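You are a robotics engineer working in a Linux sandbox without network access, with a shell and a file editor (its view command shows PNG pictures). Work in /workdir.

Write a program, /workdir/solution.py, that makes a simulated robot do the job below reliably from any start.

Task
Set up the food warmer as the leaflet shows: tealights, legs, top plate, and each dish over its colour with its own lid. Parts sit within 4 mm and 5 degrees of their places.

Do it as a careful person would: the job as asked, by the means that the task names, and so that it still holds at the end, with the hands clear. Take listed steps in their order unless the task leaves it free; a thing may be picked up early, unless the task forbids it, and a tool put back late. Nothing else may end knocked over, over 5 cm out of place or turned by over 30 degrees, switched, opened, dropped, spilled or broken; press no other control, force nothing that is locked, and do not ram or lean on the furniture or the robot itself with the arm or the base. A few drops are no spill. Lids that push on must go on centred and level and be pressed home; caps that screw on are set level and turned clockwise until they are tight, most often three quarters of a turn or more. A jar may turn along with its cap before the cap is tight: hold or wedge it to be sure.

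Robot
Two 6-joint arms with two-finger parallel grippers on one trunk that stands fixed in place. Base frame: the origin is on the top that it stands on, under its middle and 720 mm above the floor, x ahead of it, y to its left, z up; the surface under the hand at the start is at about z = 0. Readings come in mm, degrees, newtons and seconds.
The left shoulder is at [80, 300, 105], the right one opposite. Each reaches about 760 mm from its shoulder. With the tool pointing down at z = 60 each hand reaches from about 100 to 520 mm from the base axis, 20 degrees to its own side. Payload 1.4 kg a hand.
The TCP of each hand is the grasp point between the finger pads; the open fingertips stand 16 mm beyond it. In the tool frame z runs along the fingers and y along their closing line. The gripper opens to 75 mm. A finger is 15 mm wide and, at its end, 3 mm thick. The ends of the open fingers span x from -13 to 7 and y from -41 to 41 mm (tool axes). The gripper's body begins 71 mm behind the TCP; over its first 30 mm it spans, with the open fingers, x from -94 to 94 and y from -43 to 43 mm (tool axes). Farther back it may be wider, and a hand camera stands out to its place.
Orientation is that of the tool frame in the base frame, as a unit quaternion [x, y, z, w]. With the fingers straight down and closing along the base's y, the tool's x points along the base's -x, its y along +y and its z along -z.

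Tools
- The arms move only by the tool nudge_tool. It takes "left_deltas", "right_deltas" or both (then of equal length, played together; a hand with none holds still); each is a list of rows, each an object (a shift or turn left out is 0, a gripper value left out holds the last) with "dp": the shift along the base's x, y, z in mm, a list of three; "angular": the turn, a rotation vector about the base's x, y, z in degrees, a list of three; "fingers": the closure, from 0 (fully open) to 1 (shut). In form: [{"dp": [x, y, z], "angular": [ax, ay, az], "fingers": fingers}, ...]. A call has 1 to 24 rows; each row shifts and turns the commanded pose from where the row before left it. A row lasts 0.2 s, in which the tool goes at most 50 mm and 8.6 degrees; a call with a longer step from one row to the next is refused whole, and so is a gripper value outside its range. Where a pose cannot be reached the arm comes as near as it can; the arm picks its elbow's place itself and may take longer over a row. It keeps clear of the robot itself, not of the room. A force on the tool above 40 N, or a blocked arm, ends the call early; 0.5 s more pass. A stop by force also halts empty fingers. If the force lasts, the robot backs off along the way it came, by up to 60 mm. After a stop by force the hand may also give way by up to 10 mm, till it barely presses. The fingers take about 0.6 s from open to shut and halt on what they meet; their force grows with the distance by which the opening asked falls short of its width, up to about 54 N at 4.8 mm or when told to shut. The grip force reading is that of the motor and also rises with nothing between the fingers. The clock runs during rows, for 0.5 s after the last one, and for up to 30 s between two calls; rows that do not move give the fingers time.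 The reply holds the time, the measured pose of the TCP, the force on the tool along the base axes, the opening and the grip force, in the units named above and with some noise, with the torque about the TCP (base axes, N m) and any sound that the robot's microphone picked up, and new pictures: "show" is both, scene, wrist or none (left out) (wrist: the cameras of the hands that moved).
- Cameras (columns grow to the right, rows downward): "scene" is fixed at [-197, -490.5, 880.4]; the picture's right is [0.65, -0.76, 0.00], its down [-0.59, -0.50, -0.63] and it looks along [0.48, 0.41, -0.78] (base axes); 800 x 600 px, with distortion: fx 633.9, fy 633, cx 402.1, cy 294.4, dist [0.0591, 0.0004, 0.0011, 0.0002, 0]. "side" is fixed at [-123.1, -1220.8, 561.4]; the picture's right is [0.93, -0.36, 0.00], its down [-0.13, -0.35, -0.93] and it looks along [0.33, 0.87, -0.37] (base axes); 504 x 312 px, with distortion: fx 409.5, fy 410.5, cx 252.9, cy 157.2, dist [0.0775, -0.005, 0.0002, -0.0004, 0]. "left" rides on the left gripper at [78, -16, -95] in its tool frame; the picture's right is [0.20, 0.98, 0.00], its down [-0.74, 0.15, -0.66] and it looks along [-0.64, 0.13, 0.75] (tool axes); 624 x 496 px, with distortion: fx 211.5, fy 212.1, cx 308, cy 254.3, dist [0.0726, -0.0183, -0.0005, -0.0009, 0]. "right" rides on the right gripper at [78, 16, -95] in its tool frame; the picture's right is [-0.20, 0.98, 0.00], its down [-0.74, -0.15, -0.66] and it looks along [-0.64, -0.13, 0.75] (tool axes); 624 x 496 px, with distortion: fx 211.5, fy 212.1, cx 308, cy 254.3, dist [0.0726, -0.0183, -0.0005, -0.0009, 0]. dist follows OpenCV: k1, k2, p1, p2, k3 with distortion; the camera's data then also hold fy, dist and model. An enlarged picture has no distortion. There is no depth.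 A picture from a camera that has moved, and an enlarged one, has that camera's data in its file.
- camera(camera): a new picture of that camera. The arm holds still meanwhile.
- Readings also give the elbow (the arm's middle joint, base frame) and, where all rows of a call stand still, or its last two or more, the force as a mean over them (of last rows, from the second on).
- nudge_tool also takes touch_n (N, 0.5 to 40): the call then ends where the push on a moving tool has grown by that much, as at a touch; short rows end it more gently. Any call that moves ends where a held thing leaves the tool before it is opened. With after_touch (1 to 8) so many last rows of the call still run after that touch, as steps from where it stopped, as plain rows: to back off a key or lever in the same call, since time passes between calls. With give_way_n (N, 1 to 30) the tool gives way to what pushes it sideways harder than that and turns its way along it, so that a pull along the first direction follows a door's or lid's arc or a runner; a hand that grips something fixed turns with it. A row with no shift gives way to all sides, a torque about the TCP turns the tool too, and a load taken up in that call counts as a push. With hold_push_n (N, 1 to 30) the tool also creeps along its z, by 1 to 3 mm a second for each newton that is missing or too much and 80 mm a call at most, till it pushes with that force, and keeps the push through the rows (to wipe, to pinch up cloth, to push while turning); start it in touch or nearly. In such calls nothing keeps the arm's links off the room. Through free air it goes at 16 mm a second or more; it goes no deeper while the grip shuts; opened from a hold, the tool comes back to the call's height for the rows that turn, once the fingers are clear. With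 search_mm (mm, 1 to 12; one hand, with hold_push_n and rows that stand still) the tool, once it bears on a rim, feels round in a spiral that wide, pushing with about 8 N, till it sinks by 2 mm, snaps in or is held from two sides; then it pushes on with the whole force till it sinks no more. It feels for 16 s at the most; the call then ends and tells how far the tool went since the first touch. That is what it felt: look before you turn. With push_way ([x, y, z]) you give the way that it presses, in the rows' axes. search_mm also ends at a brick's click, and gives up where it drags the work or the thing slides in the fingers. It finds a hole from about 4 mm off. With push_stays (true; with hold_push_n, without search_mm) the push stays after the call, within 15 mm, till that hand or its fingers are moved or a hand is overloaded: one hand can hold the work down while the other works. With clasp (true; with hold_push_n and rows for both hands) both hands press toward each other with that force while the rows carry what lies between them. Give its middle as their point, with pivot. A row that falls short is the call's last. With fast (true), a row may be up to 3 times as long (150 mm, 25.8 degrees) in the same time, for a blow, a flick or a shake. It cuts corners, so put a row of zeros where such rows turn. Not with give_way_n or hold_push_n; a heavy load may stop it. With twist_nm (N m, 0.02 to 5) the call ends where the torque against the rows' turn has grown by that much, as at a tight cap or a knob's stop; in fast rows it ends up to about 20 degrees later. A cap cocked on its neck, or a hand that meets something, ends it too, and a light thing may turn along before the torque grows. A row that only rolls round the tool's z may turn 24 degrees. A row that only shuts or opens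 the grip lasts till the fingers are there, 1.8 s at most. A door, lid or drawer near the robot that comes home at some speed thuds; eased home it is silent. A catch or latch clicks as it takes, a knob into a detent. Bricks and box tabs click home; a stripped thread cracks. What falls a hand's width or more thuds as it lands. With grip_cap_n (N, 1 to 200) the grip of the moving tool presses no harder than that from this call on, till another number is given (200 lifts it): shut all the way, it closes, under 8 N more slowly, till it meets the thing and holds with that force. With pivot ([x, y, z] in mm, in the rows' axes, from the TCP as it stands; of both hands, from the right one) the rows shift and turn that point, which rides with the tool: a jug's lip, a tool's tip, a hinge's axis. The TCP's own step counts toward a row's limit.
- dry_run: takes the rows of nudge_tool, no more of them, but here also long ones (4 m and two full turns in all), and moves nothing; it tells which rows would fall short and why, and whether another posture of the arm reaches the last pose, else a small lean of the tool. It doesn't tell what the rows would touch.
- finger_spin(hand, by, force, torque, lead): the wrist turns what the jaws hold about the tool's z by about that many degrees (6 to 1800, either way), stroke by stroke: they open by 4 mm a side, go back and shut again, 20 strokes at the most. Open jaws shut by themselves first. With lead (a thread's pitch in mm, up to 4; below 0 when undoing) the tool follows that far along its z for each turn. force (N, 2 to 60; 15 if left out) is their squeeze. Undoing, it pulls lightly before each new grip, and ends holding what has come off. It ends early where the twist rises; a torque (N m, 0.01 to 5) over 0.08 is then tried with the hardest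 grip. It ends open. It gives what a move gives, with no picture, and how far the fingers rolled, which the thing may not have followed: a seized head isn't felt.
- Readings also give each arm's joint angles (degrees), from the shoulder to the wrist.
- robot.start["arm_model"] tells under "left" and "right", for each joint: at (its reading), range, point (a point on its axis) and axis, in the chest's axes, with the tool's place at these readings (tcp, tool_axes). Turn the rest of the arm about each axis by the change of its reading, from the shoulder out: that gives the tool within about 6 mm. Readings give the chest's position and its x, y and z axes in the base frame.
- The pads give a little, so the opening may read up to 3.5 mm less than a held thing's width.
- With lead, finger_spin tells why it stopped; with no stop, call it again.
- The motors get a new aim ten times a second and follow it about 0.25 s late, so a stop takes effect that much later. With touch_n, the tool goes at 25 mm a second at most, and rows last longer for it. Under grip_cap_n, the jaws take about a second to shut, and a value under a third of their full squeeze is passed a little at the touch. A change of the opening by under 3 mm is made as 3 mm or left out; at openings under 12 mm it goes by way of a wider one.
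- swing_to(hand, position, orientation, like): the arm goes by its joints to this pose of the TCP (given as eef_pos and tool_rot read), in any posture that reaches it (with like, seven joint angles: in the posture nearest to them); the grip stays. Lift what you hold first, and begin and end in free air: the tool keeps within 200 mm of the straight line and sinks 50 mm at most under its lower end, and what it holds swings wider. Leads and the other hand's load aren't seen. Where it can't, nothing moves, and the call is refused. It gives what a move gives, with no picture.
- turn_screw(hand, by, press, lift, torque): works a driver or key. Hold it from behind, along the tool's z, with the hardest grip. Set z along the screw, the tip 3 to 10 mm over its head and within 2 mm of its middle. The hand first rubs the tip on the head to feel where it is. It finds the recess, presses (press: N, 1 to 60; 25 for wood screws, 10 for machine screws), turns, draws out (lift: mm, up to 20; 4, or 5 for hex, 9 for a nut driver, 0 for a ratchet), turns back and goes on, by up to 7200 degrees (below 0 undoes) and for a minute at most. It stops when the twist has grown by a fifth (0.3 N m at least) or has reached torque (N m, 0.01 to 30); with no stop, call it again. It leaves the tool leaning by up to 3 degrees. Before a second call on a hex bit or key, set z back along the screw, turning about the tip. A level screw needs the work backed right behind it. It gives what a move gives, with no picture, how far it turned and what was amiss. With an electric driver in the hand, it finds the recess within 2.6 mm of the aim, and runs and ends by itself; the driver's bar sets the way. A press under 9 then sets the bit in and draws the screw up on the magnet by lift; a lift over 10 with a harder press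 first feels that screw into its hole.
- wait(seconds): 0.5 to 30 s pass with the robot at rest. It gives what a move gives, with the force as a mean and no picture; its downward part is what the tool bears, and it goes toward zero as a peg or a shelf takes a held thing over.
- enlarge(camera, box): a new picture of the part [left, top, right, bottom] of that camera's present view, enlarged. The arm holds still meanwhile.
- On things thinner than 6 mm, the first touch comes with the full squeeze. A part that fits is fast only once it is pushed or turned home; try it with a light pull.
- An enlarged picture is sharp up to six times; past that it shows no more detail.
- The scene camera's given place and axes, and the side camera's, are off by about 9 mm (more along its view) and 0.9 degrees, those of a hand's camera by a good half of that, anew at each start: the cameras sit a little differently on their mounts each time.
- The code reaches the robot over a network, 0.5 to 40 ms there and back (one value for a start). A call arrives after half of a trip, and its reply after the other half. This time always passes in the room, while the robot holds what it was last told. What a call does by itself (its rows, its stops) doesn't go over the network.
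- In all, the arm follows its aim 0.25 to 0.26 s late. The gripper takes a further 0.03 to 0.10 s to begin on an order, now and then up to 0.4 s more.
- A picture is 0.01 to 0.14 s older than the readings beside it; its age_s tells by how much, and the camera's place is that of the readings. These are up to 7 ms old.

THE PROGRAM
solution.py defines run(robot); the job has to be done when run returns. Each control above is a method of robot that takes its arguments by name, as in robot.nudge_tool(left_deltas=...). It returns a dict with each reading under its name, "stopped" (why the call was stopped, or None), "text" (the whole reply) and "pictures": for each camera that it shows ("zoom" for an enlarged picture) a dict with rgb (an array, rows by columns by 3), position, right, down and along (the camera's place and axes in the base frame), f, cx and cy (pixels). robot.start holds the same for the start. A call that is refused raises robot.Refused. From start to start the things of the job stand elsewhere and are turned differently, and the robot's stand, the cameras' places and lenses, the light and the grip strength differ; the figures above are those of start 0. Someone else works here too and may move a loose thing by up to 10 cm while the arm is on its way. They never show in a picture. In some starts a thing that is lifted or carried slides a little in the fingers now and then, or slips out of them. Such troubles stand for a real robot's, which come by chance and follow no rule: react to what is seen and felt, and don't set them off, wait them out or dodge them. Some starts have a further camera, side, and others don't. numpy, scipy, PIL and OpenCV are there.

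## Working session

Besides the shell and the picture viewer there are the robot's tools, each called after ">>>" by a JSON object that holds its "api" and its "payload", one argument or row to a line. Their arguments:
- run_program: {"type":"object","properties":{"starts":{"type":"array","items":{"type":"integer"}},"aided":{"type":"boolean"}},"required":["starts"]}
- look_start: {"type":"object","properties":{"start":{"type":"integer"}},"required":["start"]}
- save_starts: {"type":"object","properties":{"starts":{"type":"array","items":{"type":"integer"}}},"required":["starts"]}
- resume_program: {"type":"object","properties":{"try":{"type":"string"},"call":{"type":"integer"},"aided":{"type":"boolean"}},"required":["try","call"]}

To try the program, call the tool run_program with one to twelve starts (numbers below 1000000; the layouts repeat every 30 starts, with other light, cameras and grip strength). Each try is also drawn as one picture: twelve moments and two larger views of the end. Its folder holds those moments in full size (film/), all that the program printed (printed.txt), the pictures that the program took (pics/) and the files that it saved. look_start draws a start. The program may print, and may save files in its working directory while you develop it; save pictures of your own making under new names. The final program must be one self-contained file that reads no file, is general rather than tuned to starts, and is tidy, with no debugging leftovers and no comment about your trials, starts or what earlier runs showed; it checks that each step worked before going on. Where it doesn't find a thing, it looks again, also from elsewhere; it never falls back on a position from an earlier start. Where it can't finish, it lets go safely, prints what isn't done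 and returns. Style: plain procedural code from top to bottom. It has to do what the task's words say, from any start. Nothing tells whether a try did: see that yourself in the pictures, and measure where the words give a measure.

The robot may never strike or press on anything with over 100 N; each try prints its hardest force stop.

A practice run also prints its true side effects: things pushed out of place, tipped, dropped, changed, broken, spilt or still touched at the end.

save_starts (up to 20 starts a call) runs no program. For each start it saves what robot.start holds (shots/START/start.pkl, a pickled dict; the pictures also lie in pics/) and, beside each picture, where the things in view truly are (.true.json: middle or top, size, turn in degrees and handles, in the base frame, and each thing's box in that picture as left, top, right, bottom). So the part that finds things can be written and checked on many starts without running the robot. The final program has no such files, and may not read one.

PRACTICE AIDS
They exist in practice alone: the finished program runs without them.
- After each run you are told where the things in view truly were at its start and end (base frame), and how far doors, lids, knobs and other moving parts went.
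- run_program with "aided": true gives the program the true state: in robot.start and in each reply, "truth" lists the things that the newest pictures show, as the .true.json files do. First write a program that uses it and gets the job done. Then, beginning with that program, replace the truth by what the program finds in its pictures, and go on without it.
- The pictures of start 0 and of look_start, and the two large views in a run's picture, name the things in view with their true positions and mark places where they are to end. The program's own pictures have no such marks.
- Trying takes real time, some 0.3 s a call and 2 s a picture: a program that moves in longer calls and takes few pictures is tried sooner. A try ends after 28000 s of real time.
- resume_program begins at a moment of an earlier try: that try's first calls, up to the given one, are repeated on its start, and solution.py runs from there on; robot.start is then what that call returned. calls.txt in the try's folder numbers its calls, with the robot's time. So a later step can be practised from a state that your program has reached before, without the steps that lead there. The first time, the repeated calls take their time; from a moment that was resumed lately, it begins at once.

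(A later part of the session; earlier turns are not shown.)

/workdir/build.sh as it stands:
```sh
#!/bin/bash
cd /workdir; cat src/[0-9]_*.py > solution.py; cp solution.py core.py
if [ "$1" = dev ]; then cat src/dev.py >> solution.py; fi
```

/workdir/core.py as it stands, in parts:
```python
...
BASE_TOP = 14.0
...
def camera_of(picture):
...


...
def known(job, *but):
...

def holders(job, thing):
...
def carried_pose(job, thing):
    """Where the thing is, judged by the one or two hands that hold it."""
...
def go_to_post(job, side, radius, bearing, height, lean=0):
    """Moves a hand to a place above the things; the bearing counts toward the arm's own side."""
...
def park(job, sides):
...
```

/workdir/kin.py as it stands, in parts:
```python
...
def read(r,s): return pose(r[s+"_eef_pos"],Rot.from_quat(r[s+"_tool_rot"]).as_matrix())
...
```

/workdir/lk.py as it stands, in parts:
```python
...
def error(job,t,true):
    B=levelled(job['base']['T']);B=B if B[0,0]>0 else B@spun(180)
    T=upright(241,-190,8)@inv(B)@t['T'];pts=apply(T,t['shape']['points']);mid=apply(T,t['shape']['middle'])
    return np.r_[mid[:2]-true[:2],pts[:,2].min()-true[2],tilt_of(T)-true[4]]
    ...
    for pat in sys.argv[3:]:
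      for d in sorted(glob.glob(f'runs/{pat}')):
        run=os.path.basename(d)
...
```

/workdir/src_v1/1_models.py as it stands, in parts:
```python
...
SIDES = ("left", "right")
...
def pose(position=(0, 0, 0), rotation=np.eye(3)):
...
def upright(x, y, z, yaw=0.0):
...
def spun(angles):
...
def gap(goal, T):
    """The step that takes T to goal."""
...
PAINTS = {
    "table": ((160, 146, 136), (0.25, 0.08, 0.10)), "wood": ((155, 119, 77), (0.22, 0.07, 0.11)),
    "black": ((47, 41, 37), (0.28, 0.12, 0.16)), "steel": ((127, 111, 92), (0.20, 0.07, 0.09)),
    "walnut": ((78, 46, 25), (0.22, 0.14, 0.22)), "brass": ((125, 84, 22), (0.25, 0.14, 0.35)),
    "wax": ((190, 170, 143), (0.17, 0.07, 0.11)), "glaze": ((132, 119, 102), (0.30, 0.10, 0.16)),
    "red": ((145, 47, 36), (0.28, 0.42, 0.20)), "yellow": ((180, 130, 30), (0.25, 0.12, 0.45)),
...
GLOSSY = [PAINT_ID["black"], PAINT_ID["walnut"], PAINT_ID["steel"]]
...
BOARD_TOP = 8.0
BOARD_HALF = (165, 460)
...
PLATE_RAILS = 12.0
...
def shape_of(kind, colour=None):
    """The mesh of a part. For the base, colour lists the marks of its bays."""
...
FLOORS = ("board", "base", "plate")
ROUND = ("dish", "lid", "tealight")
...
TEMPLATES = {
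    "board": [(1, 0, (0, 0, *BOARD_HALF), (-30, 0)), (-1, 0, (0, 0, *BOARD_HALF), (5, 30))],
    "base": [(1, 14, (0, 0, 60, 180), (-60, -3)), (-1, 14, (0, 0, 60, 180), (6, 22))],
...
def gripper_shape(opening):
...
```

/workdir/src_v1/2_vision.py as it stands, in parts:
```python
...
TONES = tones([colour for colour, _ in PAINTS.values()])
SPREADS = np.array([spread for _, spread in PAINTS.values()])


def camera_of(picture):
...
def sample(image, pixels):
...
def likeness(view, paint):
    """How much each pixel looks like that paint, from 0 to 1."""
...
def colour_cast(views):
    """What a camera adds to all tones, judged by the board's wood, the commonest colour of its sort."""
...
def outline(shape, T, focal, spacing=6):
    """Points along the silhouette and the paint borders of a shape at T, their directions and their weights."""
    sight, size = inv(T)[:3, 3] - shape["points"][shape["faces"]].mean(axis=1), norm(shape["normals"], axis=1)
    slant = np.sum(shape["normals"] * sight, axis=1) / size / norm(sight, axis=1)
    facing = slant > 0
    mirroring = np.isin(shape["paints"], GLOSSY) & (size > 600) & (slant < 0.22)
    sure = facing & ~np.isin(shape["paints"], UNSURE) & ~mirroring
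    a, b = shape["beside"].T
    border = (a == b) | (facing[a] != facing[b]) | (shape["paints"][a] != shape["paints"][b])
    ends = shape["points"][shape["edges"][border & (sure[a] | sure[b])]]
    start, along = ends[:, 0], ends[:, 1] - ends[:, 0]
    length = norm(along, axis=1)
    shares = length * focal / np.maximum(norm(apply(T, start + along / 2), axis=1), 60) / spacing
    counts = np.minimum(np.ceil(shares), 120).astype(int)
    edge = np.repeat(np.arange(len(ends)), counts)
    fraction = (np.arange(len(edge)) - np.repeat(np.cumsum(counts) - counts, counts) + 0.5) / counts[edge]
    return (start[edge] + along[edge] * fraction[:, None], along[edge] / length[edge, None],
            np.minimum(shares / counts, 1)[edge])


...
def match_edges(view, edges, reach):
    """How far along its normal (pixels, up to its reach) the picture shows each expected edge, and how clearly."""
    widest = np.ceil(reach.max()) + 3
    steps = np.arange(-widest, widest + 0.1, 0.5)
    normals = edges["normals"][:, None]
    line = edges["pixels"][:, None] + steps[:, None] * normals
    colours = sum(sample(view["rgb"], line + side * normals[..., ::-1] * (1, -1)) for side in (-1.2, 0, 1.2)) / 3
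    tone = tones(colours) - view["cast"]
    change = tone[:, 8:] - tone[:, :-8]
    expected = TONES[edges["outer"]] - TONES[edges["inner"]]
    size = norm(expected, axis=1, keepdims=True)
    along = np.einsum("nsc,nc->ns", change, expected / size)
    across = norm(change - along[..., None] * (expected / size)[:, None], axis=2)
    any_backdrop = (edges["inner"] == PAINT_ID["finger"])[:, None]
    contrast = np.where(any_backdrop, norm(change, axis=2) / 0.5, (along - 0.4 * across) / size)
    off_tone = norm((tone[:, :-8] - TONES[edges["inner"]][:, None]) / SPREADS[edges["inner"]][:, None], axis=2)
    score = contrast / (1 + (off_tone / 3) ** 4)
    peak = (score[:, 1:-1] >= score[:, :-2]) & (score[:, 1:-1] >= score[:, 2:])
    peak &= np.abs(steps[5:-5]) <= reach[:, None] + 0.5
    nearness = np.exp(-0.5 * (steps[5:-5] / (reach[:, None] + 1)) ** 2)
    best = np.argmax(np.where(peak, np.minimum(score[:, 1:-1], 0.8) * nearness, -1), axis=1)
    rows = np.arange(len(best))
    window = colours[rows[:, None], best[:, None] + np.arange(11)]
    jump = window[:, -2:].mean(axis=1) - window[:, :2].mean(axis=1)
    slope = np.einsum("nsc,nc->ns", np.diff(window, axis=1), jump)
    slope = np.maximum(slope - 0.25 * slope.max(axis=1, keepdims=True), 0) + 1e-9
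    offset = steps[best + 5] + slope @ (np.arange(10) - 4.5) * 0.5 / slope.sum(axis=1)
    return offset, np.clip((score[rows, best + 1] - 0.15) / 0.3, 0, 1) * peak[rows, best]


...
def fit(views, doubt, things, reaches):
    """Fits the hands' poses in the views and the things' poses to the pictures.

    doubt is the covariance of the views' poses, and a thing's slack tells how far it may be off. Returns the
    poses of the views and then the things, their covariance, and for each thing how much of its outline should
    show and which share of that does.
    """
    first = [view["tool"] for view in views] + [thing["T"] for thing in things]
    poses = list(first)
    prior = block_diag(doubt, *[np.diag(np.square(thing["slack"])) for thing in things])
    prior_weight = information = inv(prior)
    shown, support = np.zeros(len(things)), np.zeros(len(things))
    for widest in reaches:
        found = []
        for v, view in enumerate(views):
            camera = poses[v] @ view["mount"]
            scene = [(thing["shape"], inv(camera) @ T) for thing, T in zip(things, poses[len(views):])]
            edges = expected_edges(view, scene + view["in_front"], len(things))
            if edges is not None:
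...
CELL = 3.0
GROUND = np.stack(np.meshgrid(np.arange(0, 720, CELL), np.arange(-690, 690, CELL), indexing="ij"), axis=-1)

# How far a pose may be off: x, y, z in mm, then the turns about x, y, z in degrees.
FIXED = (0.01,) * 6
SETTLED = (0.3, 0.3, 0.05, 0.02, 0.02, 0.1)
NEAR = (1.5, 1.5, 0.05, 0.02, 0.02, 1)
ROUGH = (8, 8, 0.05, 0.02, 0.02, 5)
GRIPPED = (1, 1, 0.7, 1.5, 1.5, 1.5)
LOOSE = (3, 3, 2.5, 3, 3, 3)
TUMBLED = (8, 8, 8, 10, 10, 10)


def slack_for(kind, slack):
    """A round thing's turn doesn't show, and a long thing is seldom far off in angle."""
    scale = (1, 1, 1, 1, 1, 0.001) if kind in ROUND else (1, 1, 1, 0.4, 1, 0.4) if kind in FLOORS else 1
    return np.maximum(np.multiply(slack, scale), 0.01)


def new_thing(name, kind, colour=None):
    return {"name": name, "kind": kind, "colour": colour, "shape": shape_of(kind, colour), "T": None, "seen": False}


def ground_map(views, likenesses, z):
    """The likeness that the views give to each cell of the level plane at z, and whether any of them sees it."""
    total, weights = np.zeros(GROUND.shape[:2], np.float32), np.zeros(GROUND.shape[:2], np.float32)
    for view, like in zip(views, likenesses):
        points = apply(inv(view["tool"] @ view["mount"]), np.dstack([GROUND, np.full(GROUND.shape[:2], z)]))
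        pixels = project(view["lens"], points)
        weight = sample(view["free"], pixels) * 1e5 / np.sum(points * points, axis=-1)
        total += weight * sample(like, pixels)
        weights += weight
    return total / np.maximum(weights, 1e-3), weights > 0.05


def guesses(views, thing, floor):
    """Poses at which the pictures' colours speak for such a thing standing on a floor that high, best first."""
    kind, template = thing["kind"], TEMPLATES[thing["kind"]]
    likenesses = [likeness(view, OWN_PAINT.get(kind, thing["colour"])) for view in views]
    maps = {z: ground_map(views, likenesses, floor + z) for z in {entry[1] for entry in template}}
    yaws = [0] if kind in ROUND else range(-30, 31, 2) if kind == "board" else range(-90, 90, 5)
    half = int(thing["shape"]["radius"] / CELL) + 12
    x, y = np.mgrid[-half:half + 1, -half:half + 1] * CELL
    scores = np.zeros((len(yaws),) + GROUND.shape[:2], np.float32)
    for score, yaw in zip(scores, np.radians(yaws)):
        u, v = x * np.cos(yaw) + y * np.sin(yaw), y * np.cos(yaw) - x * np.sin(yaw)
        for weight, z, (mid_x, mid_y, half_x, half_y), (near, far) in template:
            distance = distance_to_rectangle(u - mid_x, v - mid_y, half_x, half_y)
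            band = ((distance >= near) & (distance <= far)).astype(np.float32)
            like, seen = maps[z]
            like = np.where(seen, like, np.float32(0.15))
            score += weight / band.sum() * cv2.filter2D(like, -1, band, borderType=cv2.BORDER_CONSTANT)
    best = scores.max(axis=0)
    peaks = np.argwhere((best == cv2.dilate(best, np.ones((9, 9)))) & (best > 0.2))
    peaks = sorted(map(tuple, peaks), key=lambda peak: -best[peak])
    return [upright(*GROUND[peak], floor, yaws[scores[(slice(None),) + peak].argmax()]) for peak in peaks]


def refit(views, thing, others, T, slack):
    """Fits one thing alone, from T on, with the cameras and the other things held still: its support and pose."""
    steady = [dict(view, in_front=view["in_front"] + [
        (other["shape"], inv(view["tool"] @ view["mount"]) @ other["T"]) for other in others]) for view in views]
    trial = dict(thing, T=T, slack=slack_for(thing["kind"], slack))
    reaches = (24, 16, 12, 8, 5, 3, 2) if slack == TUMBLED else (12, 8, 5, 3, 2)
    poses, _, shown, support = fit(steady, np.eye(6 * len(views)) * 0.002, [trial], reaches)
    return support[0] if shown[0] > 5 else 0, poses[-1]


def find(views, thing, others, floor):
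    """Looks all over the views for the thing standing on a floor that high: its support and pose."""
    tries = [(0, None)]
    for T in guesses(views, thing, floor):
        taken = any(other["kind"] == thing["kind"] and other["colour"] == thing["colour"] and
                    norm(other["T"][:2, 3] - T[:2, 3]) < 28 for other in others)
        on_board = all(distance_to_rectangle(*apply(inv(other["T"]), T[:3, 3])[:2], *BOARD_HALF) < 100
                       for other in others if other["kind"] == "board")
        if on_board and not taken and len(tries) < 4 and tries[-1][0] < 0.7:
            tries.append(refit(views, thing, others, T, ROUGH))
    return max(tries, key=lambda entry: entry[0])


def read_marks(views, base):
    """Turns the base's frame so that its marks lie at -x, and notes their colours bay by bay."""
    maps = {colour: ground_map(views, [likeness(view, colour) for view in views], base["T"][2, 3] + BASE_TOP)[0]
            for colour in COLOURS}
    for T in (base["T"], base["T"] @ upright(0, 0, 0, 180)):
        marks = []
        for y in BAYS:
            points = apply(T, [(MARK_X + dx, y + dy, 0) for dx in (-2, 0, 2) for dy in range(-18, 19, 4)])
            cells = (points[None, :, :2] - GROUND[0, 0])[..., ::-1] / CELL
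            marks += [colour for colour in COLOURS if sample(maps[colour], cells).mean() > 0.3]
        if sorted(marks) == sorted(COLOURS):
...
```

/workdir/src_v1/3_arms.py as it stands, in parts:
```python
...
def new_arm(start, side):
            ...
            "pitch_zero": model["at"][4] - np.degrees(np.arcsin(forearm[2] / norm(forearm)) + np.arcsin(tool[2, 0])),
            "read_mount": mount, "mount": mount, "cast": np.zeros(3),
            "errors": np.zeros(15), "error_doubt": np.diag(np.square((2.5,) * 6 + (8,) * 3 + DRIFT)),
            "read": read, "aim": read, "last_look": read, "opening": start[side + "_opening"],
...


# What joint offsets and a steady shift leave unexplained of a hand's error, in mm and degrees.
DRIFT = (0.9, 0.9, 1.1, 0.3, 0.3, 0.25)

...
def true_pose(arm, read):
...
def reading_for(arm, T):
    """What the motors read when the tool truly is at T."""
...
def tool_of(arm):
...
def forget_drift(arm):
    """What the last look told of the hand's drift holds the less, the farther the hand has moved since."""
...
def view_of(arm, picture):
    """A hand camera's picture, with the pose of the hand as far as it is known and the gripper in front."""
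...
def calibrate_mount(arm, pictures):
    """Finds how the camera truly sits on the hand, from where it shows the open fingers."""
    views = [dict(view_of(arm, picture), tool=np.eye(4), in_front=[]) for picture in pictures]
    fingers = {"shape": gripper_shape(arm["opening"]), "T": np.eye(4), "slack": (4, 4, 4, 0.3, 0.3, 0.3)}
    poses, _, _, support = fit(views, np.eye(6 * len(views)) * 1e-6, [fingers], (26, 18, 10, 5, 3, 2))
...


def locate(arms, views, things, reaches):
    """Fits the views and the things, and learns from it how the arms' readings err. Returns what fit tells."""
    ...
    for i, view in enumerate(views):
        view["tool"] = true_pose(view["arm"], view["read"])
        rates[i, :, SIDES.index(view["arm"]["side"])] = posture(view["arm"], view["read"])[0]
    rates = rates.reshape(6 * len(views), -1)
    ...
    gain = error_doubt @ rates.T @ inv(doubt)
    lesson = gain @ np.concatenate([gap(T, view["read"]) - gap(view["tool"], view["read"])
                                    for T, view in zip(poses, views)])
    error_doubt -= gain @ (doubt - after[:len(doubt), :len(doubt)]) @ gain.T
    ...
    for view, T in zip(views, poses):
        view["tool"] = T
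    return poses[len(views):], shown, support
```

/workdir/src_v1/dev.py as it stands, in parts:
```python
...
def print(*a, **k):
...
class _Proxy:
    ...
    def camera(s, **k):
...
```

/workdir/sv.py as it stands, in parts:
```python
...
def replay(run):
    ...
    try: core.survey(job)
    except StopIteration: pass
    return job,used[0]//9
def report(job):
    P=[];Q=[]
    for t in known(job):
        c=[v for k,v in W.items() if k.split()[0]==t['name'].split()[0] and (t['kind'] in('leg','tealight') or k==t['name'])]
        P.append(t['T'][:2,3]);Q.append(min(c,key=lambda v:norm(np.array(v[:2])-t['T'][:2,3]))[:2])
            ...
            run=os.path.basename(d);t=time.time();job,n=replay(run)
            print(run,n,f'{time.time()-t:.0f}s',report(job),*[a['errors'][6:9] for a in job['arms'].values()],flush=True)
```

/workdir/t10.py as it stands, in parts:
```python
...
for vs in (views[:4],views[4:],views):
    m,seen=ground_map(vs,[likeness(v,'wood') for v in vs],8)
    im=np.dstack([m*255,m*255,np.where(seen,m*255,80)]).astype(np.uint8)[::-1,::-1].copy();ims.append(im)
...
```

View /workdir/tmp/c.png

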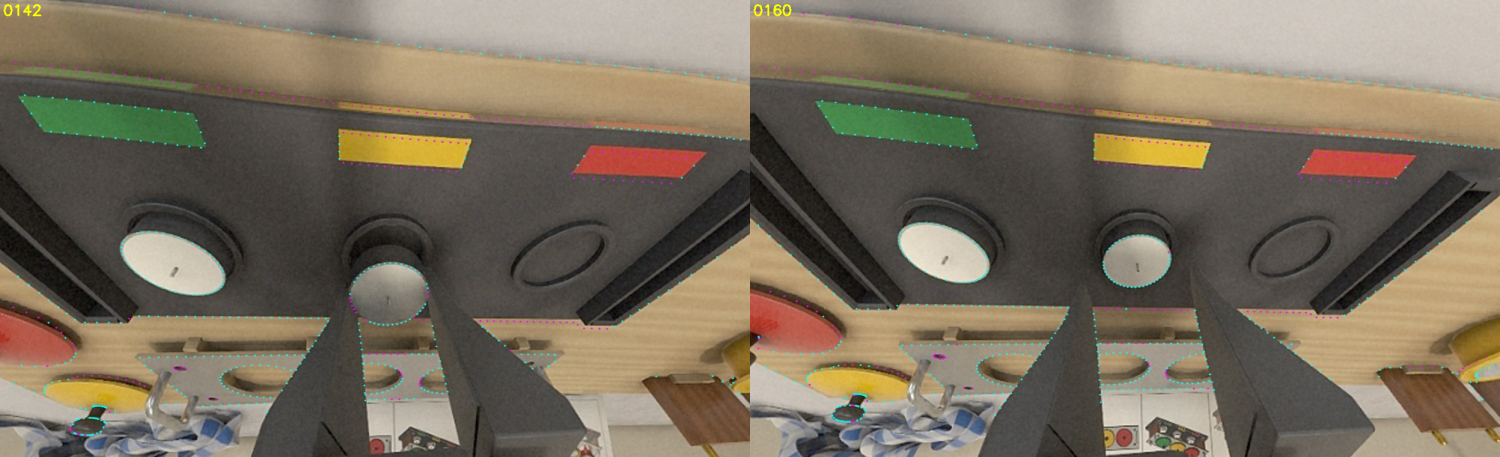

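```bash
cd /workdir && python3 - <<'E'
import re
def sub(f,a,b,n=1):
    s=open(f).read();assert s.count(a)>=1,(f,a);open(f,'w').write(s.replace(a,b) if n==0 else s.replace(a,b,n))
m='src/1_models.py';v='src/2_vision.py';r='src/3_arms.py'
sub(m,'''(-1, 0, (0, 0, *BOARD_HALF), (5, 30))]''','''(-2.5, 0, (0, 0, *BOARD_HALF), (8, 90))]''')
sub(v,'''    mirroring = np.isin(shape["paints"], GLOSSY) & (size > 600) & (slant < 0.22)
''','''    wall = np.abs(shape["normals"][:, 2]) < 0.1 * size
    mirroring = np.isin(shape["paints"], GLOSSY) & (size > 600) & (slant < np.where(wall, 0.5, 0.22))
''')
sub(v,'''    score = contrast / (1 + (off_tone / 3) ** 4)''','''    score = contrast / (1 + (off_tone / 3) ** 4)''')
sub(v,'''    off_tone = norm((tone[:, :-8] - TONES[edges["inner"]][:, None]) / SPREADS[edges["inner"]][:, None], axis=2)
''','''    off_tone = tone[:, :-8] - TONES[edges["inner"]][:, None]
    off_tone[..., 0] -= np.clip(off_tone[..., 0], -SHADOW, 0)
    off_tone = norm(off_tone / SPREADS[edges["inner"]][:, None], axis=2)
''')
sub(v,'''SPREADS = np.array([spread for _, spread in PAINTS.values()])
''','''SPREADS = np.array([spread for _, spread in PAINTS.values()])
SHADOW = 0.3
''')
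sub(v,'''    doubt is the covariance of the views' poses, and a thing's slack tells how far it may be off. Returns the
    poses of the views and then the things, their covariance, and for each thing how much of its outline should
    show and which share of that does.
''','''    doubt is the covariance of the views' poses, and each thing has its own. Returns the poses of the views and
    then the things, their covariance, and for each thing how much of its outline should show and which share of
    that does.
''')
sub(v,'''    first = [view["tool"] for view in views] + [thing["T"] for thing in things]
    poses = list(first)
    prior = block_diag(doubt, *[np.diag(np.square(thing["slack"])) for thing in things])
''','''    first = [view.get("expected", view["tool"]) for view in views] + [thing["T"] for thing in things]
    poses = [view["tool"] for view in views] + first[len(views):]
    prior = block_diag(doubt, *[thing["doubt"] for thing in things])
''')
s=open(v).read();a=s.index('# How far a pose may be off');b=s.index('def new_thing')
s=s[:a]+'''# How far a pose may be off: x, y, z in mm, then the turns about x, y, z in degrees.
FIXED = (0.01,) * 6
SETTLED = (0.3, 0.3, 0.05, 0.02, 0.02, 0.1)
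NEAR = (1.5, 1.5, 0.05, 0.02, 0.02, 1)
ROUGH = (8, 8, 0.05, 0.02, 0.02, 5)
ANYWHERE = (40, 40, 0.05, 0.02, 0.02, 10)
RELEASED = (1, 1, 0.7, 1.5, 1.5, 1.5)
ASKEW = (3, 3, 2.5, 3, 3, 3)
TUMBLED = (8, 8, 8, 10, 10, 10)
# The same for a thing between the fingers, about the grasp point and in the tool's axes.
GRIPPED = (1, 1, 0.7, 1.5, 1.5, 1.5)
SLID = (3, 1, 3, 2.5, 5, 3)
SWUNG = (7, 1.5, 7, 5, 15, 6)


def doubt_for(kind, slack):
    """A round thing's turn doesn't show, and a long thing is seldom far off in angle."""
    scale = (1, 1, 1, 1, 1, 0.001) if kind in ROUND else (1, 1, 1, 0.4, 1, 0.4) if kind in FLOORS else 1
    return np.diag(np.maximum(np.multiply(slack, scale), 0.01) ** 2)


def doubt_in_hand(tool, T, slack):
    """The doubt about the pose T of a thing that may have shifted and swung between the fingers."""
    rates = block_diag(tool[:3, :3], tool[:3, :3])
    rates[:3, 3:] = np.radians(np.cross(tool[:3, :3].T, T[:3, 3] - tool[:3, 3])).T
    return rates * np.square(slack) @ rates.T


'''+s[b:]
s=s.replace('''    return {"name": name, "kind": kind, "colour": colour, "shape": shape_of(kind, colour), "T": None, "seen": False}''',
'''    return {"name": name, "kind": kind, "colour": colour, "shape": shape_of(kind, colour), "T": None,
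            "seen": False, "placed": False}''')
s=s.replace('''def refit(views, thing, others, T, slack):''','''def refit(views, thing, others, T, doubt):''')
s=s.replace('''    trial = dict(thing, T=T, slack=slack_for(thing["kind"], slack))
    reaches = (24, 16, 12, 8, 5, 3, 2) if slack == TUMBLED else (12, 8, 5, 3, 2)
    poses, _, shown, support = fit(steady, np.eye(6 * len(views)) * 0.002, [trial], reaches)
''','''    reaches = (24, 16) * int(doubt[2, 2] > 20) + (12, 8, 5, 3, 2)
    poses, _, shown, support = fit(steady, np.eye(6 * len(views)) * 0.002, [dict(thing, T=T, doubt=doubt)], reaches)
''')
s=s.replace('''refit(views, thing, others, T, ROUGH))''','''refit(views, thing, others, T, doubt_for(thing["kind"], ROUGH)))''')
s=s.replace('''    half = int(thing["shape"]["radius"] / CELL) + 12''','''    half = int((thing["shape"]["radius"] + max(entry[3][1] for entry in template)) / CELL) + 2''')
open(v,'w').write(s)
sub(r,'''    fingers = {"shape": gripper_shape(arm["opening"]), "T": np.eye(4), "slack": (4, 4, 4, 0.3, 0.3, 0.3)}''','''    fingers = {"shape": gripper_shape(arm["opening"]), "T": np.eye(4), "doubt": np.diag([16] * 3 + [0.09] * 3)}''')
sub(r,'''        view["tool"] = true_pose(view["arm"], view["read"])
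        rates''','''        view["expected"] = true_pose(view["arm"], view["read"])
        rates''')
sub(r,'''gap(view["tool"], view["read"])
''','''gap(view["expected"], view["read"])
''')
sub(r,'''        view["tool"] = T
    return''','''        view["tool"] = view["expected"] = T
    return''')
E
cat > src/5_look.py <<'E'
# ---------------------------------------------------------------------------------------------------- looking

# Posts from which a hand camera overlooks the board: radius, bearing, height and lean.
LOOKOUTS = [[(200, 0, 160), (200, -30, 160), (200, -60, 160), (380, -35, 150, 15)],
            [(260, 10, 160, 5), (300, -20, 170, 10), (300, -55, 170, 10), (160, -25, 160)]]


def photograph(job, side):
    forget_drift(job["arms"][side])
    return job["robot"].camera(camera=side)["pictures"][side]


def tour(job, lookouts):
    """Pictures from each hand at its lookouts. The other hand keeps out of the way meanwhile."""
    pictures = {}
    for side in SIDES:
        park(job, [other for other in SIDES if other != side])
        pictures[side] = []
        for post in [(200, 30, 160)] * (side == "right") + lookouts:
            go_to_post(job, side, *post)
            pictures[side].append(photograph(job, side))
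    return pictures


def lessons(job):
    """What has been learnt of the arms' errors so far, to go back to."""
    return {side: {key: arm[key] for key in ("errors", "error_doubt")} for side, arm in job["arms"].items()}


def relocate(job, views, before, reaches):
    """Fits the views and all known things afresh, from what had been learnt before. Returns what locate does."""
    for side in SIDES:
        job["arms"][side].update(before[side])
    return locate(job["arms"], views, known(job), reaches)


def floor_for(job, thing):
    return job["board"]["T"][2, 3] + (PLATE_RAILS if thing["kind"] == "plate" else 0)


def map_parts(job, pictures, board_guess, unlearnt):
    """Builds the map from one guess at the board's pose. Each round of finds sharpens the views for the next."""
    arms, board = job["arms"], job["board"]
    for side in SIDES:
        arms[side].update(unlearnt[side])
    views = [view_of(arms[side], picture) for side in SIDES for picture in pictures[side]]
    for thing in job["things"]:
        thing.update(T=None, doubt=doubt_for(thing["kind"], ANYWHERE), seen=True)
    board["T"] = board_guess
    board["T"] = relocate(job, views, unlearnt, (24, 18, 12, 8, 5, 3))[0][0]
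    for _ in range(3):
        for thing in job["things"]:
            if thing["T"] is None:
                support, T = find(views, thing, known(job), floor_for(job, thing))
                thing["T"] = T if support > 0.45 else None
                if thing is job["base"] and support > 0.45 and not read_marks(views, thing):
                    thing["T"] = None
        for thing, T, _, support in zip(known(job), *relocate(job, views, unlearnt, (24, 16, 10, 6, 3, 2))):
            thing["T"] = thing["home"] = T if support > 0.5 or thing is board else None
        if len(known(job)) == len(job["things"]):
            return True
    return False


def survey(job):
    """Finds the board and all parts, and how the cameras and the arms' readings are off."""
    arms, unlearnt = job["arms"], lessons(job)
    pictures = {side: [] for side in SIDES}
    for lookouts in LOOKOUTS:
        views = []
        for side, taken in tour(job, lookouts).items():
            pictures[side] += taken
            arms[side].update(unlearnt[side])
            arms[side]["cast"] = colour_cast([view_of(arms[side], picture) for picture in pictures[side]])
            calibrate_mount(arms[side], pictures[side])
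            views += [view_of(arms[side], picture) for picture in pictures[side]]
        if any(map_parts(job, pictures, guess, unlearnt) for guess in guesses(views, job["board"], BOARD_TOP)[:3]):
            return
    raise RuntimeError("not found: " + ", ".join(thing["name"] for thing in job["things"] if thing["T"] is None))


def keep_heading(thing, T):
    """T, turned end for end if that is nearer to how the thing stood."""
    return T @ spun(180) if T[:2, 0] @ thing["T"][:2, 0] < 0 else T


def find_again(views, thing, others, share):
    """Seeks a thing of whose outline only that share shows where it should. Tells whether it was found elsewhere."""
    better, T = refit(views, thing, others, thing["T"], doubt_for(thing["kind"], ROUGH))
    if better < 0.65 and not thing["placed"]:
        better, T = find(views, thing, others, thing["T"][2, 3])
    if better > max(0.65, share + 0.15):
        thing["T"] = keep_heading(thing, T)
    return better > max(0.65, share + 0.15)


def look_closely(job, views, thing, others):
    """Fits a thing that is held or has just been let go. The wilder a pose, the better it has to match."""
    sides = holders(job, thing)
    start = carried_pose(job, thing) if sides else thing["T"]
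    if len(sides) == 1 and thing["kind"] != "plate":
        doubts = [doubt_in_hand(tool_of(job["arms"][sides[0]]), start, slack) for slack in (GRIPPED, SLID, SWUNG)]
    else:
        doubts = [doubt_for(thing["kind"], slack) for slack in (RELEASED, ASKEW, TUMBLED)]
    best = (0.35, start)
    for doubt, handicap in zip(doubts, (0, 0.1, 0.25)):
        if best[0] < 0.8:
            share, T = refit(views, thing, others, start, doubt)
            best = max(best, (share - handicap, T), key=lambda entry: entry[0])
    thing["seen"], thing["T"] = best[0] > 0.35, best[1]
    for side in sides:
        job["arms"][side]["in_hand"] = inv(tool_of(job["arms"][side])) @ thing["T"]


def look(job, sides, wanted=(), loose=None):
    """Brings all that shows in those hands' cameras up to date, and the wanted things with most care.

    A thing that is held, or the loose one that has just been let go, may be off in any way.
    """
    arms = job["arms"]
    views = [view_of(arms[side], photograph(job, side)) for side in sides]
    loose = loose or next((arms[side]["held"] for side in sides if arms[side]["held"]), None)
    things, before = known(job, loose), lessons(job)
    for view in views:
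        view["in_front"] += [(gripper_shape(arm["opening"]), inv(view["tool"] @ view["mount"]) @ tool_of(arm))
                             for arm in arms.values() if arm is not view["arm"]]
    hiding = [behind(view, [loose] * bool(loose)) for view in views]
    for thing in things:
        slack = FIXED if thing is job["board"] else NEAR if thing in wanted else SETTLED
        thing["doubt"] = doubt_for(thing["kind"], slack)
    poses, shown, support = locate(arms, hiding, things, (14, 8, 5, 3, 2))
    suspects = [(thing, share) for thing, amount, share in zip(things[1:], shown[1:], support[1:])
                if (amount > 5 and share < 0.65 if thing in wanted else
                    amount > 20 and share < 0.4 and not thing["placed"])]
    if any([find_again(hiding, thing, known(job, thing, loose), share) for thing, share in suspects]):
        for side in SIDES:
            arms[side].update(before[side])
        poses, shown, support = locate(arms, hiding, things, (14, 8, 5, 3, 2))
    for thing, T, amount, share in zip(things, poses, shown, support):
        thing["T"] = T
        if amount > (5 if thing in wanted else 20) and thing is not job["board"]:
            thing["seen"] = share > (0.4 if thing in wanted else 0.25)
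    if loose:
        look_closely(job, [dict(view, tool=fitted["tool"]) for view, fitted in zip(views, hiding)], loose, things)
    for thing in [*wanted, *[loose] * bool(loose)]:
        if not thing["seen"] and not holders(job, thing):
            raise RuntimeError(f"the {thing['name']} isn't where it was")


def search(job, thing):
    """Looks for a lost thing from all lookouts."""
    for lookouts in LOOKOUTS:
        views = [view_of(job["arms"][side], picture) for side, taken in tour(job, lookouts).items() for picture in taken]
        others = known(job, thing)
        for other in others:
            other["doubt"] = doubt_for(other["kind"], FIXED if other["kind"] == "board" else SETTLED)
        locate(job["arms"], views, others, (12, 6, 3, 2))
        support, T = find(views, thing, others, floor_for(job, thing))
        if support > 0.5:
            thing["T"], thing["seen"] = keep_heading(thing, T), True
            return
    raise RuntimeError(f"the {thing['name']} is nowhere to be seen")


E
python3 - <<'E'
v='/workdir/src/2_vision.py';s=open(v).read()
a=s.index('def refit');b=s.index('    reaches = (24, 16)')
s=s[:a]+'''def behind(view, things):
    """The view, with these things hiding whatever lies behind them."""
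    to_camera = inv(view["tool"] @ view["mount"])
    return dict(view, in_front=view["in_front"] + [(thing["shape"], to_camera @ thing["T"]) for thing in things])


def refit(views, thing, others, T, doubt):
    """Fits one thing alone, from T on, with the cameras and the other things held still: its support and pose."""
    steady = [dict(behind(view, others), expected=view["tool"]) for view in views]
'''+s[b:]
open(v,'w').write(s)
s=open('/workdir/lk.py').read()
s=s.replace('''    T=upright(241,-190,8)@inv(B)@t['T'];''','''    G=upright(241,-190,8)@inv(B) if t['T'][1,3]<0 and t['T'][0,3]<330 else upright(331,-60,8)@inv(job['board']['T'])
    T=G@t['T'];''')
s=s.replace("except StopIteration","except (StopIteration,RuntimeError)")
open('/workdir/lk.py','w').write(s)
s=open('/workdir/sv.py').read().replace("except StopIteration","except (StopIteration,RuntimeError)");open('/workdir/sv.py','w').write(s)
E
./build.sh; (python3 sv.py '016_start1*' '015*' > tmp/a.txt & python3 sv.py '016_start[4-8]' 014_start0 > tmp/b.txt; wait); cat tmp/a.txt tmp/b.txt; python3 t10.py 016_start12
```

```text
016_start1 1 17s gauge [-3.7  0.5] 0.1 worst 0.5 leg 1 missing [] [ 0.3  0.  -1.4] [-0.4 -0.6 -1.3]
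016_start10 1 15s gauge [11.2  2.4] 0.7 worst 0.7 leg 1 missing [] [ 2.5  2.1 -1.6] [-1.8 -2.8 -1.7]
016_start11 1 18s gauge [-4.  3.] 0.5 worst 0.9 leg 1 missing [] [ 1.2  1.8 -0.1] [-1.2 -2.6  1.1]
016_start12 1 18s gauge [-1.7 -9.9] -2.0 worst 0.6 yellow lid missing [] [-6.1  2.7 -3. ] [ 6.3 -2.8 -1.7]
016_start13 1 16s gauge [2.1 5.1] 0.8 worst 1.1 leg 2 missing [] [ 1.3 -0.4 -0.2] [-0.9  0.  -1. ]
015_start2 1 18s gauge [-2.9  1.6] 0.1 worst 0.6 green lid missing [] [-1.1  1.3 -3. ] [ 0.6 -1.4 -2.5]
015_start3 1 19s gauge [-8.   3.2] 0.4 worst 0.6 leg 2 missing [] [1.9 1.8 0.1] [-1.9 -2.1  1.4]
016_start4 1 54s gauge [-4.  11.9] 1.2 worst 88.2 board missing [] [ 4.  -1.3  0.8] [-3.1  0.  -2.2]
016_start5 1 21s gauge [-2.2 -1.6] -0.3 worst 0.6 leg 2 missing [] [-0.5  1.5 -0.4] [ 1.1 -2.2  0.8]
016_start6 1 18s gauge [ 2.3 -4.3] -0.5 worst 0.5 red dish missing [] [-0.4  0.3 -0.9] [ 0.2 -0.7  2.6]
016_start7 1 17s gauge [ 5.7 -5.8] -1.2 worst 0.5 yellow lid missing [] [-4.1  4.4 -3.1] [ 4.2 -4.  -0.6]
016_start8 1 16s gauge [16.1  2. ] 0.6 worst 0.7 leg 1 missing [] [ 2.2  0.3 -1. ] [-2.2 -0.8 -3.5]
014_start0 1 12s gauge [4.1 2.6] 0.3 worst 0.6 leg 2 missing [] [ 0.6  0.3 -0.6] [-0.6 -0.5 -1.1]
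[(array([312., -45.]), np.float64(-4.0))]
[]
[(array([333., -60.]), np.float64(2.0))]
```

```bash
cd /workdir && python3 t10.py 016_start4
```

```text
[]
[(array([324., -48.]), np.float64(-2.0)), (array([ 318., -231.]), np.float64(-2.0)), (array([ 318., -285.]), np.float64(-2.0))]
[(array([324., -48.]), np.float64(-2.0)), (array([327.,  60.]), np.float64(-2.0))]
```

View /workdir/tmp/c.png

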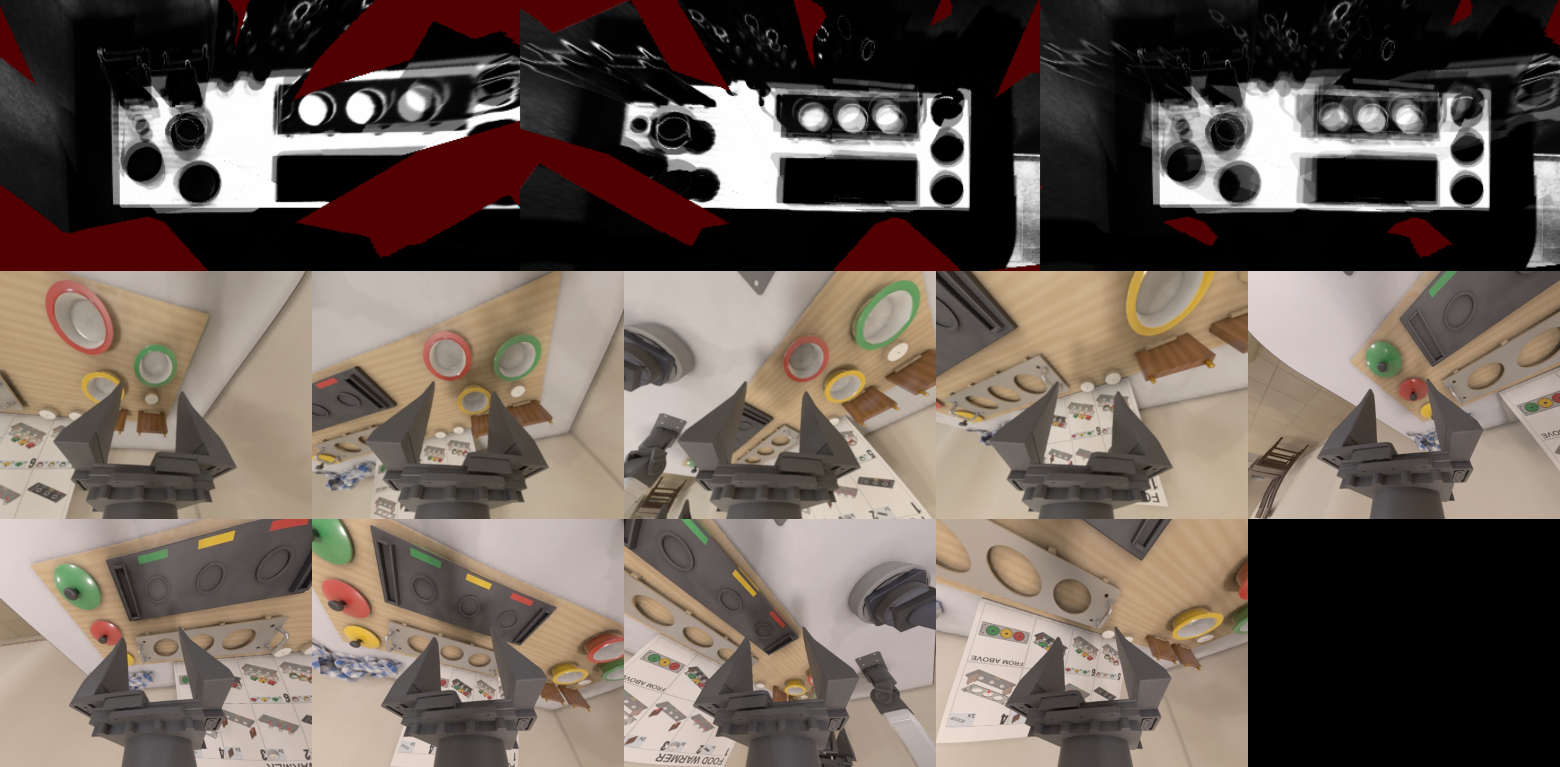

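```bash
cd /workdir && cat > t13.py <<'E'
import sys,sv,core;from sv import *
_f,_r=core.find,core.relocate
def find(views,t,o,fl):
    r=_f(views,t,o,fl);print('   find',t['name'],round(r[0],2),r[1] is not None and r[1][:2,3],end=';');return r
def relocate(job,views,b,re):
    r=_r(job,views,b,re);print('\nlocate',r[0][0][:2,3],' '.join(f"{t['name'].replace(' ','')}:{a:.0f}/{s:.2f}" for t,a,s in zip(known(job),r[1],r[2])),*[a['errors'][:9] for a in job['arms'].values()]);return r
core.find,core.relocate=find,relocate
job,n=replay(sys.argv[1]);print(report(job))
E
python3 t13.py 016_start4 | cut -c1-520
```

```text
locate [320.  -60.4] board:688/0.74 [ 5.9 -1.9  5.3  1.6 -2.7  4.2  9.7  5.3 -6.6] [ 2.6  0.1 -1.4  0.1 -2.2 -0.3 -9.5 -4.8 -4.1]
   find base 0.89 [ 233.2 -192.2];   find plate 0.6 [ 397.1 -187.6];   find red dish 0.18 [199.5 202. ];   find yellow dish 0.16 [316.2 229.4];   find green dish 0.19 [244.6 328.5];   find red lid 0.83 [ 331.5 -449.9];   find yellow lid 0.74 [ 444.9 -446.3];   find green lid 0.84 [ 217.6 -453.3];   find leg 1 0.32 [425.6 336.2];   find leg 2 0.32 [425.6 336.2];   find tealight 1 0.29 [324.8 334. ];   find tealight 2 0.29 [324.8 334. ];   find tealight 3 0.29 [324.8 334. ];
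locate [318.9 -61. ] board:656/0.69 base:447/0.87 plate:752/0.73 redlid:99/0.82 yellowlid:61/0.79 greenlid:101/0.87 [  3.1  -5.7   6.9   1.7  -0.5   0.9   7.6   8.8 -22.8] [ 3.1  0.  -1.2 -0.1 -2.  -0.6 -8.1 -8.7 -2.3]
   find red dish 0.16 [185.3 208.7];   find yellow dish 0.16 [302.1 235.8];   find green dish 0.14 [233.1 330.1];   find leg 1 0.19 [358.5 348.3];   find leg 2 0.19 [358.5 348.3];   find tealight 1 0.38 [431.8 -49.8];   find tealight 2 0.38 [431.8 -49.8];   find tealight 3 0.38 [431.8 -49.8];
locate [319.2 -60.7] board:656/0.69 base:447/0.87 plate:752/0.73 redlid:99/0.83 yellowlid:61/0.81 greenlid:101/0.87 [  3.2  -5.7   6.9   1.8  -0.5   0.9   7.3   8.7 -22.9] [ 3.1  0.  -1.2 -0.1 -2.  -0.6 -7.4 -8.8 -2.4]
   find red dish 0.16 [185.2 208.8];   find yellow dish 0.17 [301.9 236. ];   find green dish 0.15 [232.8 330.3];   find leg 1 0.2 [360.8 351.5];   find leg 2 0.2 [360.8 351.5];   find tealight 1 0.38 [432.1 -49.4];   find tealight 2 0.38 [432.1 -49.4];   find tealight 3 0.38 [432.1 -49.4];
locate [319.1 -60.5] board:653/0.68 base:448/0.87 plate:752/0.73 redlid:99/0.84 yellowlid:61/0.76 greenlid:101/0.88 [  3.3  -5.8   7.    1.8  -0.6   1.    7.3   8.9 -23. ] [ 3.2  0.  -1.2 -0.1 -2.  -0.6 -7.3 -8.9 -2.4]

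locate [327.5  37.8] board:671/0.53 [ 0.1  2.2 -0.7  2.9  2.3 -1.1  2.9  0.3  5.7] [ 2.2  1.6 -1.9 -0.1 -2.3 -0.1 -2.9  0.6  3.3]
   find base 0.78 [ 242.7 -190.3];   find plate 0.61 [ 407.  -184.9];   find red dish 0.63 [215.5 185.4];   find yellow dish 0.62 [340.2 208. ];   find green dish 0.65 [263.5 317.7];   find red lid 0.69 [ 338.9 -448.8];   find yellow lid 0.73 [ 451. -445.];   find green lid 0.66 [ 225.  -452.5];   find leg 1 0.63 [433.8 218.6];   find leg 2 0.54 [432.  342.5];   find tealight 1 0.72 [363.1 328.7];   find tealight 2 0.79 [465.2 116.7];   find tealight 3 0.75 [467.3  46.5];
locate [326.   39.6] board:496/0.61 base:469/0.99 plate:777/0.79 reddish:268/0.91 yellowdish:268/0.95 greendish:234/0.95 redlid:99/0.77 yellowlid:65/0.79 greenlid:99/0.80 leg1:116/0.82 leg2:87/0.78 tealight1:47/1.00 tealight2:23/1.00 tealight3:18/1.00 [ 0.4  0.1  0.2  3.4  1.9 -0.8  4.  -1.3  0.8] [ 2.1  0.  -1.2 -0.1 -2.1 -0.6 -3.1  0.  -2.2]
gauge [-4.  11.9] 1.2 worst 88.2 board missing []
```

```bash
cd /workdir && python3 - <<'E'
def sub(f,a,b):
    s=open(f).read();assert a in s,(f,a);open(f,'w').write(s.replace(a,b,1))
r='src/3_arms.py';l='src/5_look.py'
sub(r,'np.diag(np.square((2.5,) * 6 + (8,) * 3 + DRIFT))','np.diag(np.square(OFFSETS + DRIFT))')
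sub(r,'''# What joint offsets and a steady shift leave unexplained of a hand's error, in mm and degrees.
DRIFT''','''# An arm's errors: an offset at each joint and a steady shift, then the drift of the hand that these leave unexplained.
OFFSETS = (1.0, 0.7, 0.8, 3.0, 2.5, 2.5, 8, 8, 5)
DRIFT''')
sub(l,'''    board["T"] = relocate(job, views, unlearnt, (24, 18, 12, 8, 5, 3))[0][0]
    for _ in range(3):
''','''    board["T"] = relocate(job, views, unlearnt, (32, 26, 20, 14, 8, 5, 3))[0][0]
    for _ in range(3):
''')
sub(l,'''        for thing, T, _, support in zip(known(job), *relocate(job, views, unlearnt, (24, 16, 10, 6, 3, 2))):
            thing["T"] = thing["home"] = T if support > 0.5 or thing is board else None
        if len(known(job)) == len(job["things"]):
            return True
    return False
''','''        for thing, T, _, support in zip(known(job), *relocate(job, views, unlearnt, (24, 16, 10, 6, 3, 2))):
            thing["T"] = thing["home"] = T if support > 0.5 or thing is board else None
        complete = len(known(job)) == len(job["things"])
        parts = known(job, board)
        if not find_again(views, board, parts, refit(views, board, parts, board["T"], doubt_for("board", FIXED))[0]):
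            if complete:
                return True
    return False
''')
sub(l,'''    better, T = refit(views, thing, others, thing["T"], doubt_for(thing["kind"], ROUGH))
    if better < 0.65 and not thing["placed"]:
        better, T = find(views, thing, others, thing["T"][2, 3])
    if better > max(0.65, share + 0.15):
        thing["T"] = keep_heading(thing, T)
    return better > max(0.65, share + 0.15)
''','''    better, T = refit(views, thing, others, thing["T"], doubt_for(thing["kind"], ROUGH))
    if better < 0.7 and not thing["placed"]:
        better, T = find(views, thing, others, thing["T"][2, 3])
    if better > max(0.6, share + 0.12):
        thing["T"] = keep_heading(thing, T)
    return better > max(0.6, share + 0.12)
''')
E
cat > sv2.py <<'E'
"""Surveys with freshly drawn arm errors laid over recorded pictures."""
import sys,sv;from sv import *;from t11 import state
def perturbed(run,seed,scale):
    rng=np.random.default_rng(seed);pics=sv._pictures(run);job0=JOB[run];out=[];new={}
    for s in SIDES:
        e=np.r_[rng.normal(size=6)*(0.7,0.3,0.5,2.6,1.8,2.0),rng.normal(size=3)*(3,3,2),np.zeros(6)]*scale;e[6]+=1.8*e[3];new[s]=dict(job0['arms'][s],errors=e)
    for s,p in pics:
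        arm=job0['arms'][s];T=true_pose(arm,camera_of(p)@inv(arm['read_mount']));C=reading_for(new[s],T)@arm['read_mount']
        out.append((s,dict(p,position=C[:3,3],right=C[:3,0],down=C[:3,1],along=C[:3,2])))
    return out,new
sv._pictures=sv.pictures;JOB={}
for d in [d for pat in sys.argv[3:] for d in sorted(glob.glob(f'runs/{pat}'))]:
    run=os.path.basename(d);sv.pictures=sv._pictures;t=time.time();JOB[run],n=replay(run)
    print(run,n,f'{time.time()-t:.0f}s',report(JOB[run]),flush=True)
    for seed in range(int(sys.argv[1])):
        P,new=perturbed(run,seed+hash(run)%1000,float(sys.argv[2]));sv.pictures=lambda run:P;t=time.time();job,n=replay(run);rep=report(job)
        if time.time()-t>28 or 'missing []' not in rep or float(rep.split('worst ')[1].split()[0])>1.5: print('    ',seed+hash(run)%1000,f'{time.time()-t:.0f}s',rep,*[a['errors'][:6] for a in new.values()],flush=True)
E
./build.sh; export PYTHONHASHSEED=1 OMP_NUM_THREADS=1 OPENBLAS_NUM_THREADS=1; (python3 sv2.py 3 1.3 '016_start1*' '015_start2' > tmp/a.txt 2>&1 & python3 sv2.py 3 1.3 '016_start[4-8]' 014_start0 > tmp/b.txt 2>&1; wait); cat tmp/a.txt tmp/b.txt
```

```text
016_start1 1 13s gauge [-3.7  0.5] 0.1 worst 0.5 leg 1 missing []
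016_start10 1 12s gauge [11.   1.3] 0.4 worst 0.7 leg 1 missing []
016_start11 1 13s gauge [-4.3  2.2] 0.3 worst 0.9 leg 1 missing []
016_start12 1 13s gauge [-1.9 -4.5] -1.0 worst 0.6 yellow lid missing []
016_start13 1 13s gauge [2.  4.1] 0.6 worst 1.0 leg 2 missing []
015_start2 1 13s gauge [-3.   2.7] 0.3 worst 0.6 yellow lid missing []
/workdir/sv.py:36: RuntimeWarning: Mean of empty slice.
  P=np.array(P);Q=np.array(Q,float);p=P-P.mean(0);q=Q-Q.mean(0)
numpy/_core/_methods.py:144: RuntimeWarning: invalid value encountered in scalar divide
  ret = ret.dtype.type(ret / rcount)
Traceback (most recent call last):
  File "/workdir/sv2.py", line 16, in <module>
    P,new=perturbed(run,seed+hash(run)%1000,float(sys.argv[2]));sv.pictures=lambda run:P;t=time.time();job,n=replay(run);rep=report(job)
                                                                                                                             ~~~~~~^^^^^
  File "/workdir/sv.py", line 37, in report
    a=np.arctan2(np.sum(q[:,0]*p[:,1]-q[:,1]*p[:,0]),np.sum(p*q));r=p-q@np.array([[np.cos(a),np.sin(a)],[-np.sin(a),np.cos(a)]])
                        ~^^^^^
IndexError: too many indices for array: array is 1-dimensional, but 2 were indexed
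016_start4 1 17s gauge [-4.4  2.3] 0.6 worst 0.6 green lid missing []
/workdir/sv.py:36: RuntimeWarning: Mean of empty slice.
  P=np.array(P);Q=np.array(Q,float);p=P-P.mean(0);q=Q-Q.mean(0)
numpy/_core/_methods.py:144: RuntimeWarning: invalid value encountered in scalar divide
  ret = ret.dtype.type(ret / rcount)
Traceback (most recent call last):
  File "/workdir/sv2.py", line 16, in <module>
    P,new=perturbed(run,seed+hash(run)%1000,float(sys.argv[2]));sv.pictures=lambda run:P;t=time.time();job,n=replay(run);rep=report(job)
                                                                                                                             ~~~~~~^^^^^
  File "/workdir/sv.py", line 37, in report
    a=np.arctan2(np.sum(q[:,0]*p[:,1]-q[:,1]*p[:,0]),np.sum(p*q));r=p-q@np.array([[np.cos(a),np.sin(a)],[-np.sin(a),np.cos(a)]])
                        ~^^^^^
IndexError: too many indices for array: array is 1-dimensional, but 2 were indexed
```

```bash
cd /workdir && python3 - <<'E'
def sub(f,a,b):
    s=open(f).read();assert a in s,(f,a);open(f,'w').write(s.replace(a,b,1))
v='src/2_vision.py'
sub(v,'''    """The likeness that the views give to each cell of the level plane at z, and whether any of them sees it."""
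    total, weights = np.zeros(GROUND.shape[:2], np.float32), np.zeros(GROUND.shape[:2], np.float32)
''','''    """The likeness that the views give to each cell of the level plane at z. The nearest ones count most."""
    total, weights = np.full(GROUND.shape[:2], 0.007), np.full(GROUND.shape[:2], 0.05)
''')
sub(v,'''        weight = sample(view["free"], pixels) * 1e5 / np.sum(points * points, axis=-1)''','''        weight = sample(view["free"], pixels) * (300 / np.maximum(norm(points, axis=-1), 150)) ** 4''')
sub(v,'''    return total / np.maximum(weights, 1e-3), weights > 0.05''','''    return (total / weights).astype(np.float32)''')
sub(v,'''            like, seen = maps[z]
            like = np.where(seen, like, np.float32(0.15))
            score += weight / band.sum() * cv2.filter2D(like, -1, band''','''            score += weight / band.sum() * cv2.filter2D(maps[z], -1, band''')
sub(v,'(best > 0.2))','(best > min(0.2, best.max() / 2)))')
sub(v,'''base["T"][2, 3] + BASE_TOP)[0]''','''base["T"][2, 3] + BASE_TOP)''')
sub('t10.py','m,seen=ground_map(vs,[likeness(v,\'wood\') for v in vs],8)','m=ground_map(vs,[likeness(v,\'wood\') for v in vs],8);seen=m>-1')
sub('sv.py','    P=[];Q=[]\n','    P=[];Q=[]\n    if not known(job): return "worst 99 nothing"\n')
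E
./build.sh; export PYTHONHASHSEED=1 OMP_NUM_THREADS=1 OPENBLAS_NUM_THREADS=1; (python3 sv2.py 3 1.3 '016_start1*' '015_start2' > tmp/a.txt 2>&1 & python3 sv2.py 3 1.3 '016_start[4-8]' 014_start0 > tmp/b.txt 2>&1; wait); cat tmp/a.txt tmp/b.txt
```

```text
016_start1 1 13s gauge [-3.7  0.5] 0.1 worst 0.5 leg 1 missing []
016_start10 1 13s gauge [11.   1.3] 0.4 worst 0.7 leg 2 missing []
016_start11 1 14s gauge [-4.3  2.2] 0.3 worst 0.9 leg 1 missing []
016_start12 1 12s gauge [-1.9 -4.5] -1.0 worst 0.7 yellow lid missing []
016_start13 1 12s gauge [2.  4.1] 0.6 worst 1.0 leg 2 missing []
015_start2 1 12s gauge [-3.   2.7] 0.2 worst 0.6 yellow lid missing []
016_start4 1 17s gauge [-4.4  2.3] 0.6 worst 0.6 green lid missing []
016_start5 1 13s gauge [-2.4  0.2] -0.0 worst 0.6 leg 2 missing []
016_start6 1 14s gauge [ 2.1 -3.6] -0.4 worst 0.5 red dish missing []
016_start7 1 12s gauge [ 5.6 -2. ] -0.5 worst 0.6 yellow lid missing []
016_start8 1 12s gauge [15.9  0.4] 0.2 worst 0.8 leg 1 missing []
014_start0 1 12s gauge [3.9 2.2] 0.2 worst 0.6 leg 2 missing []
```

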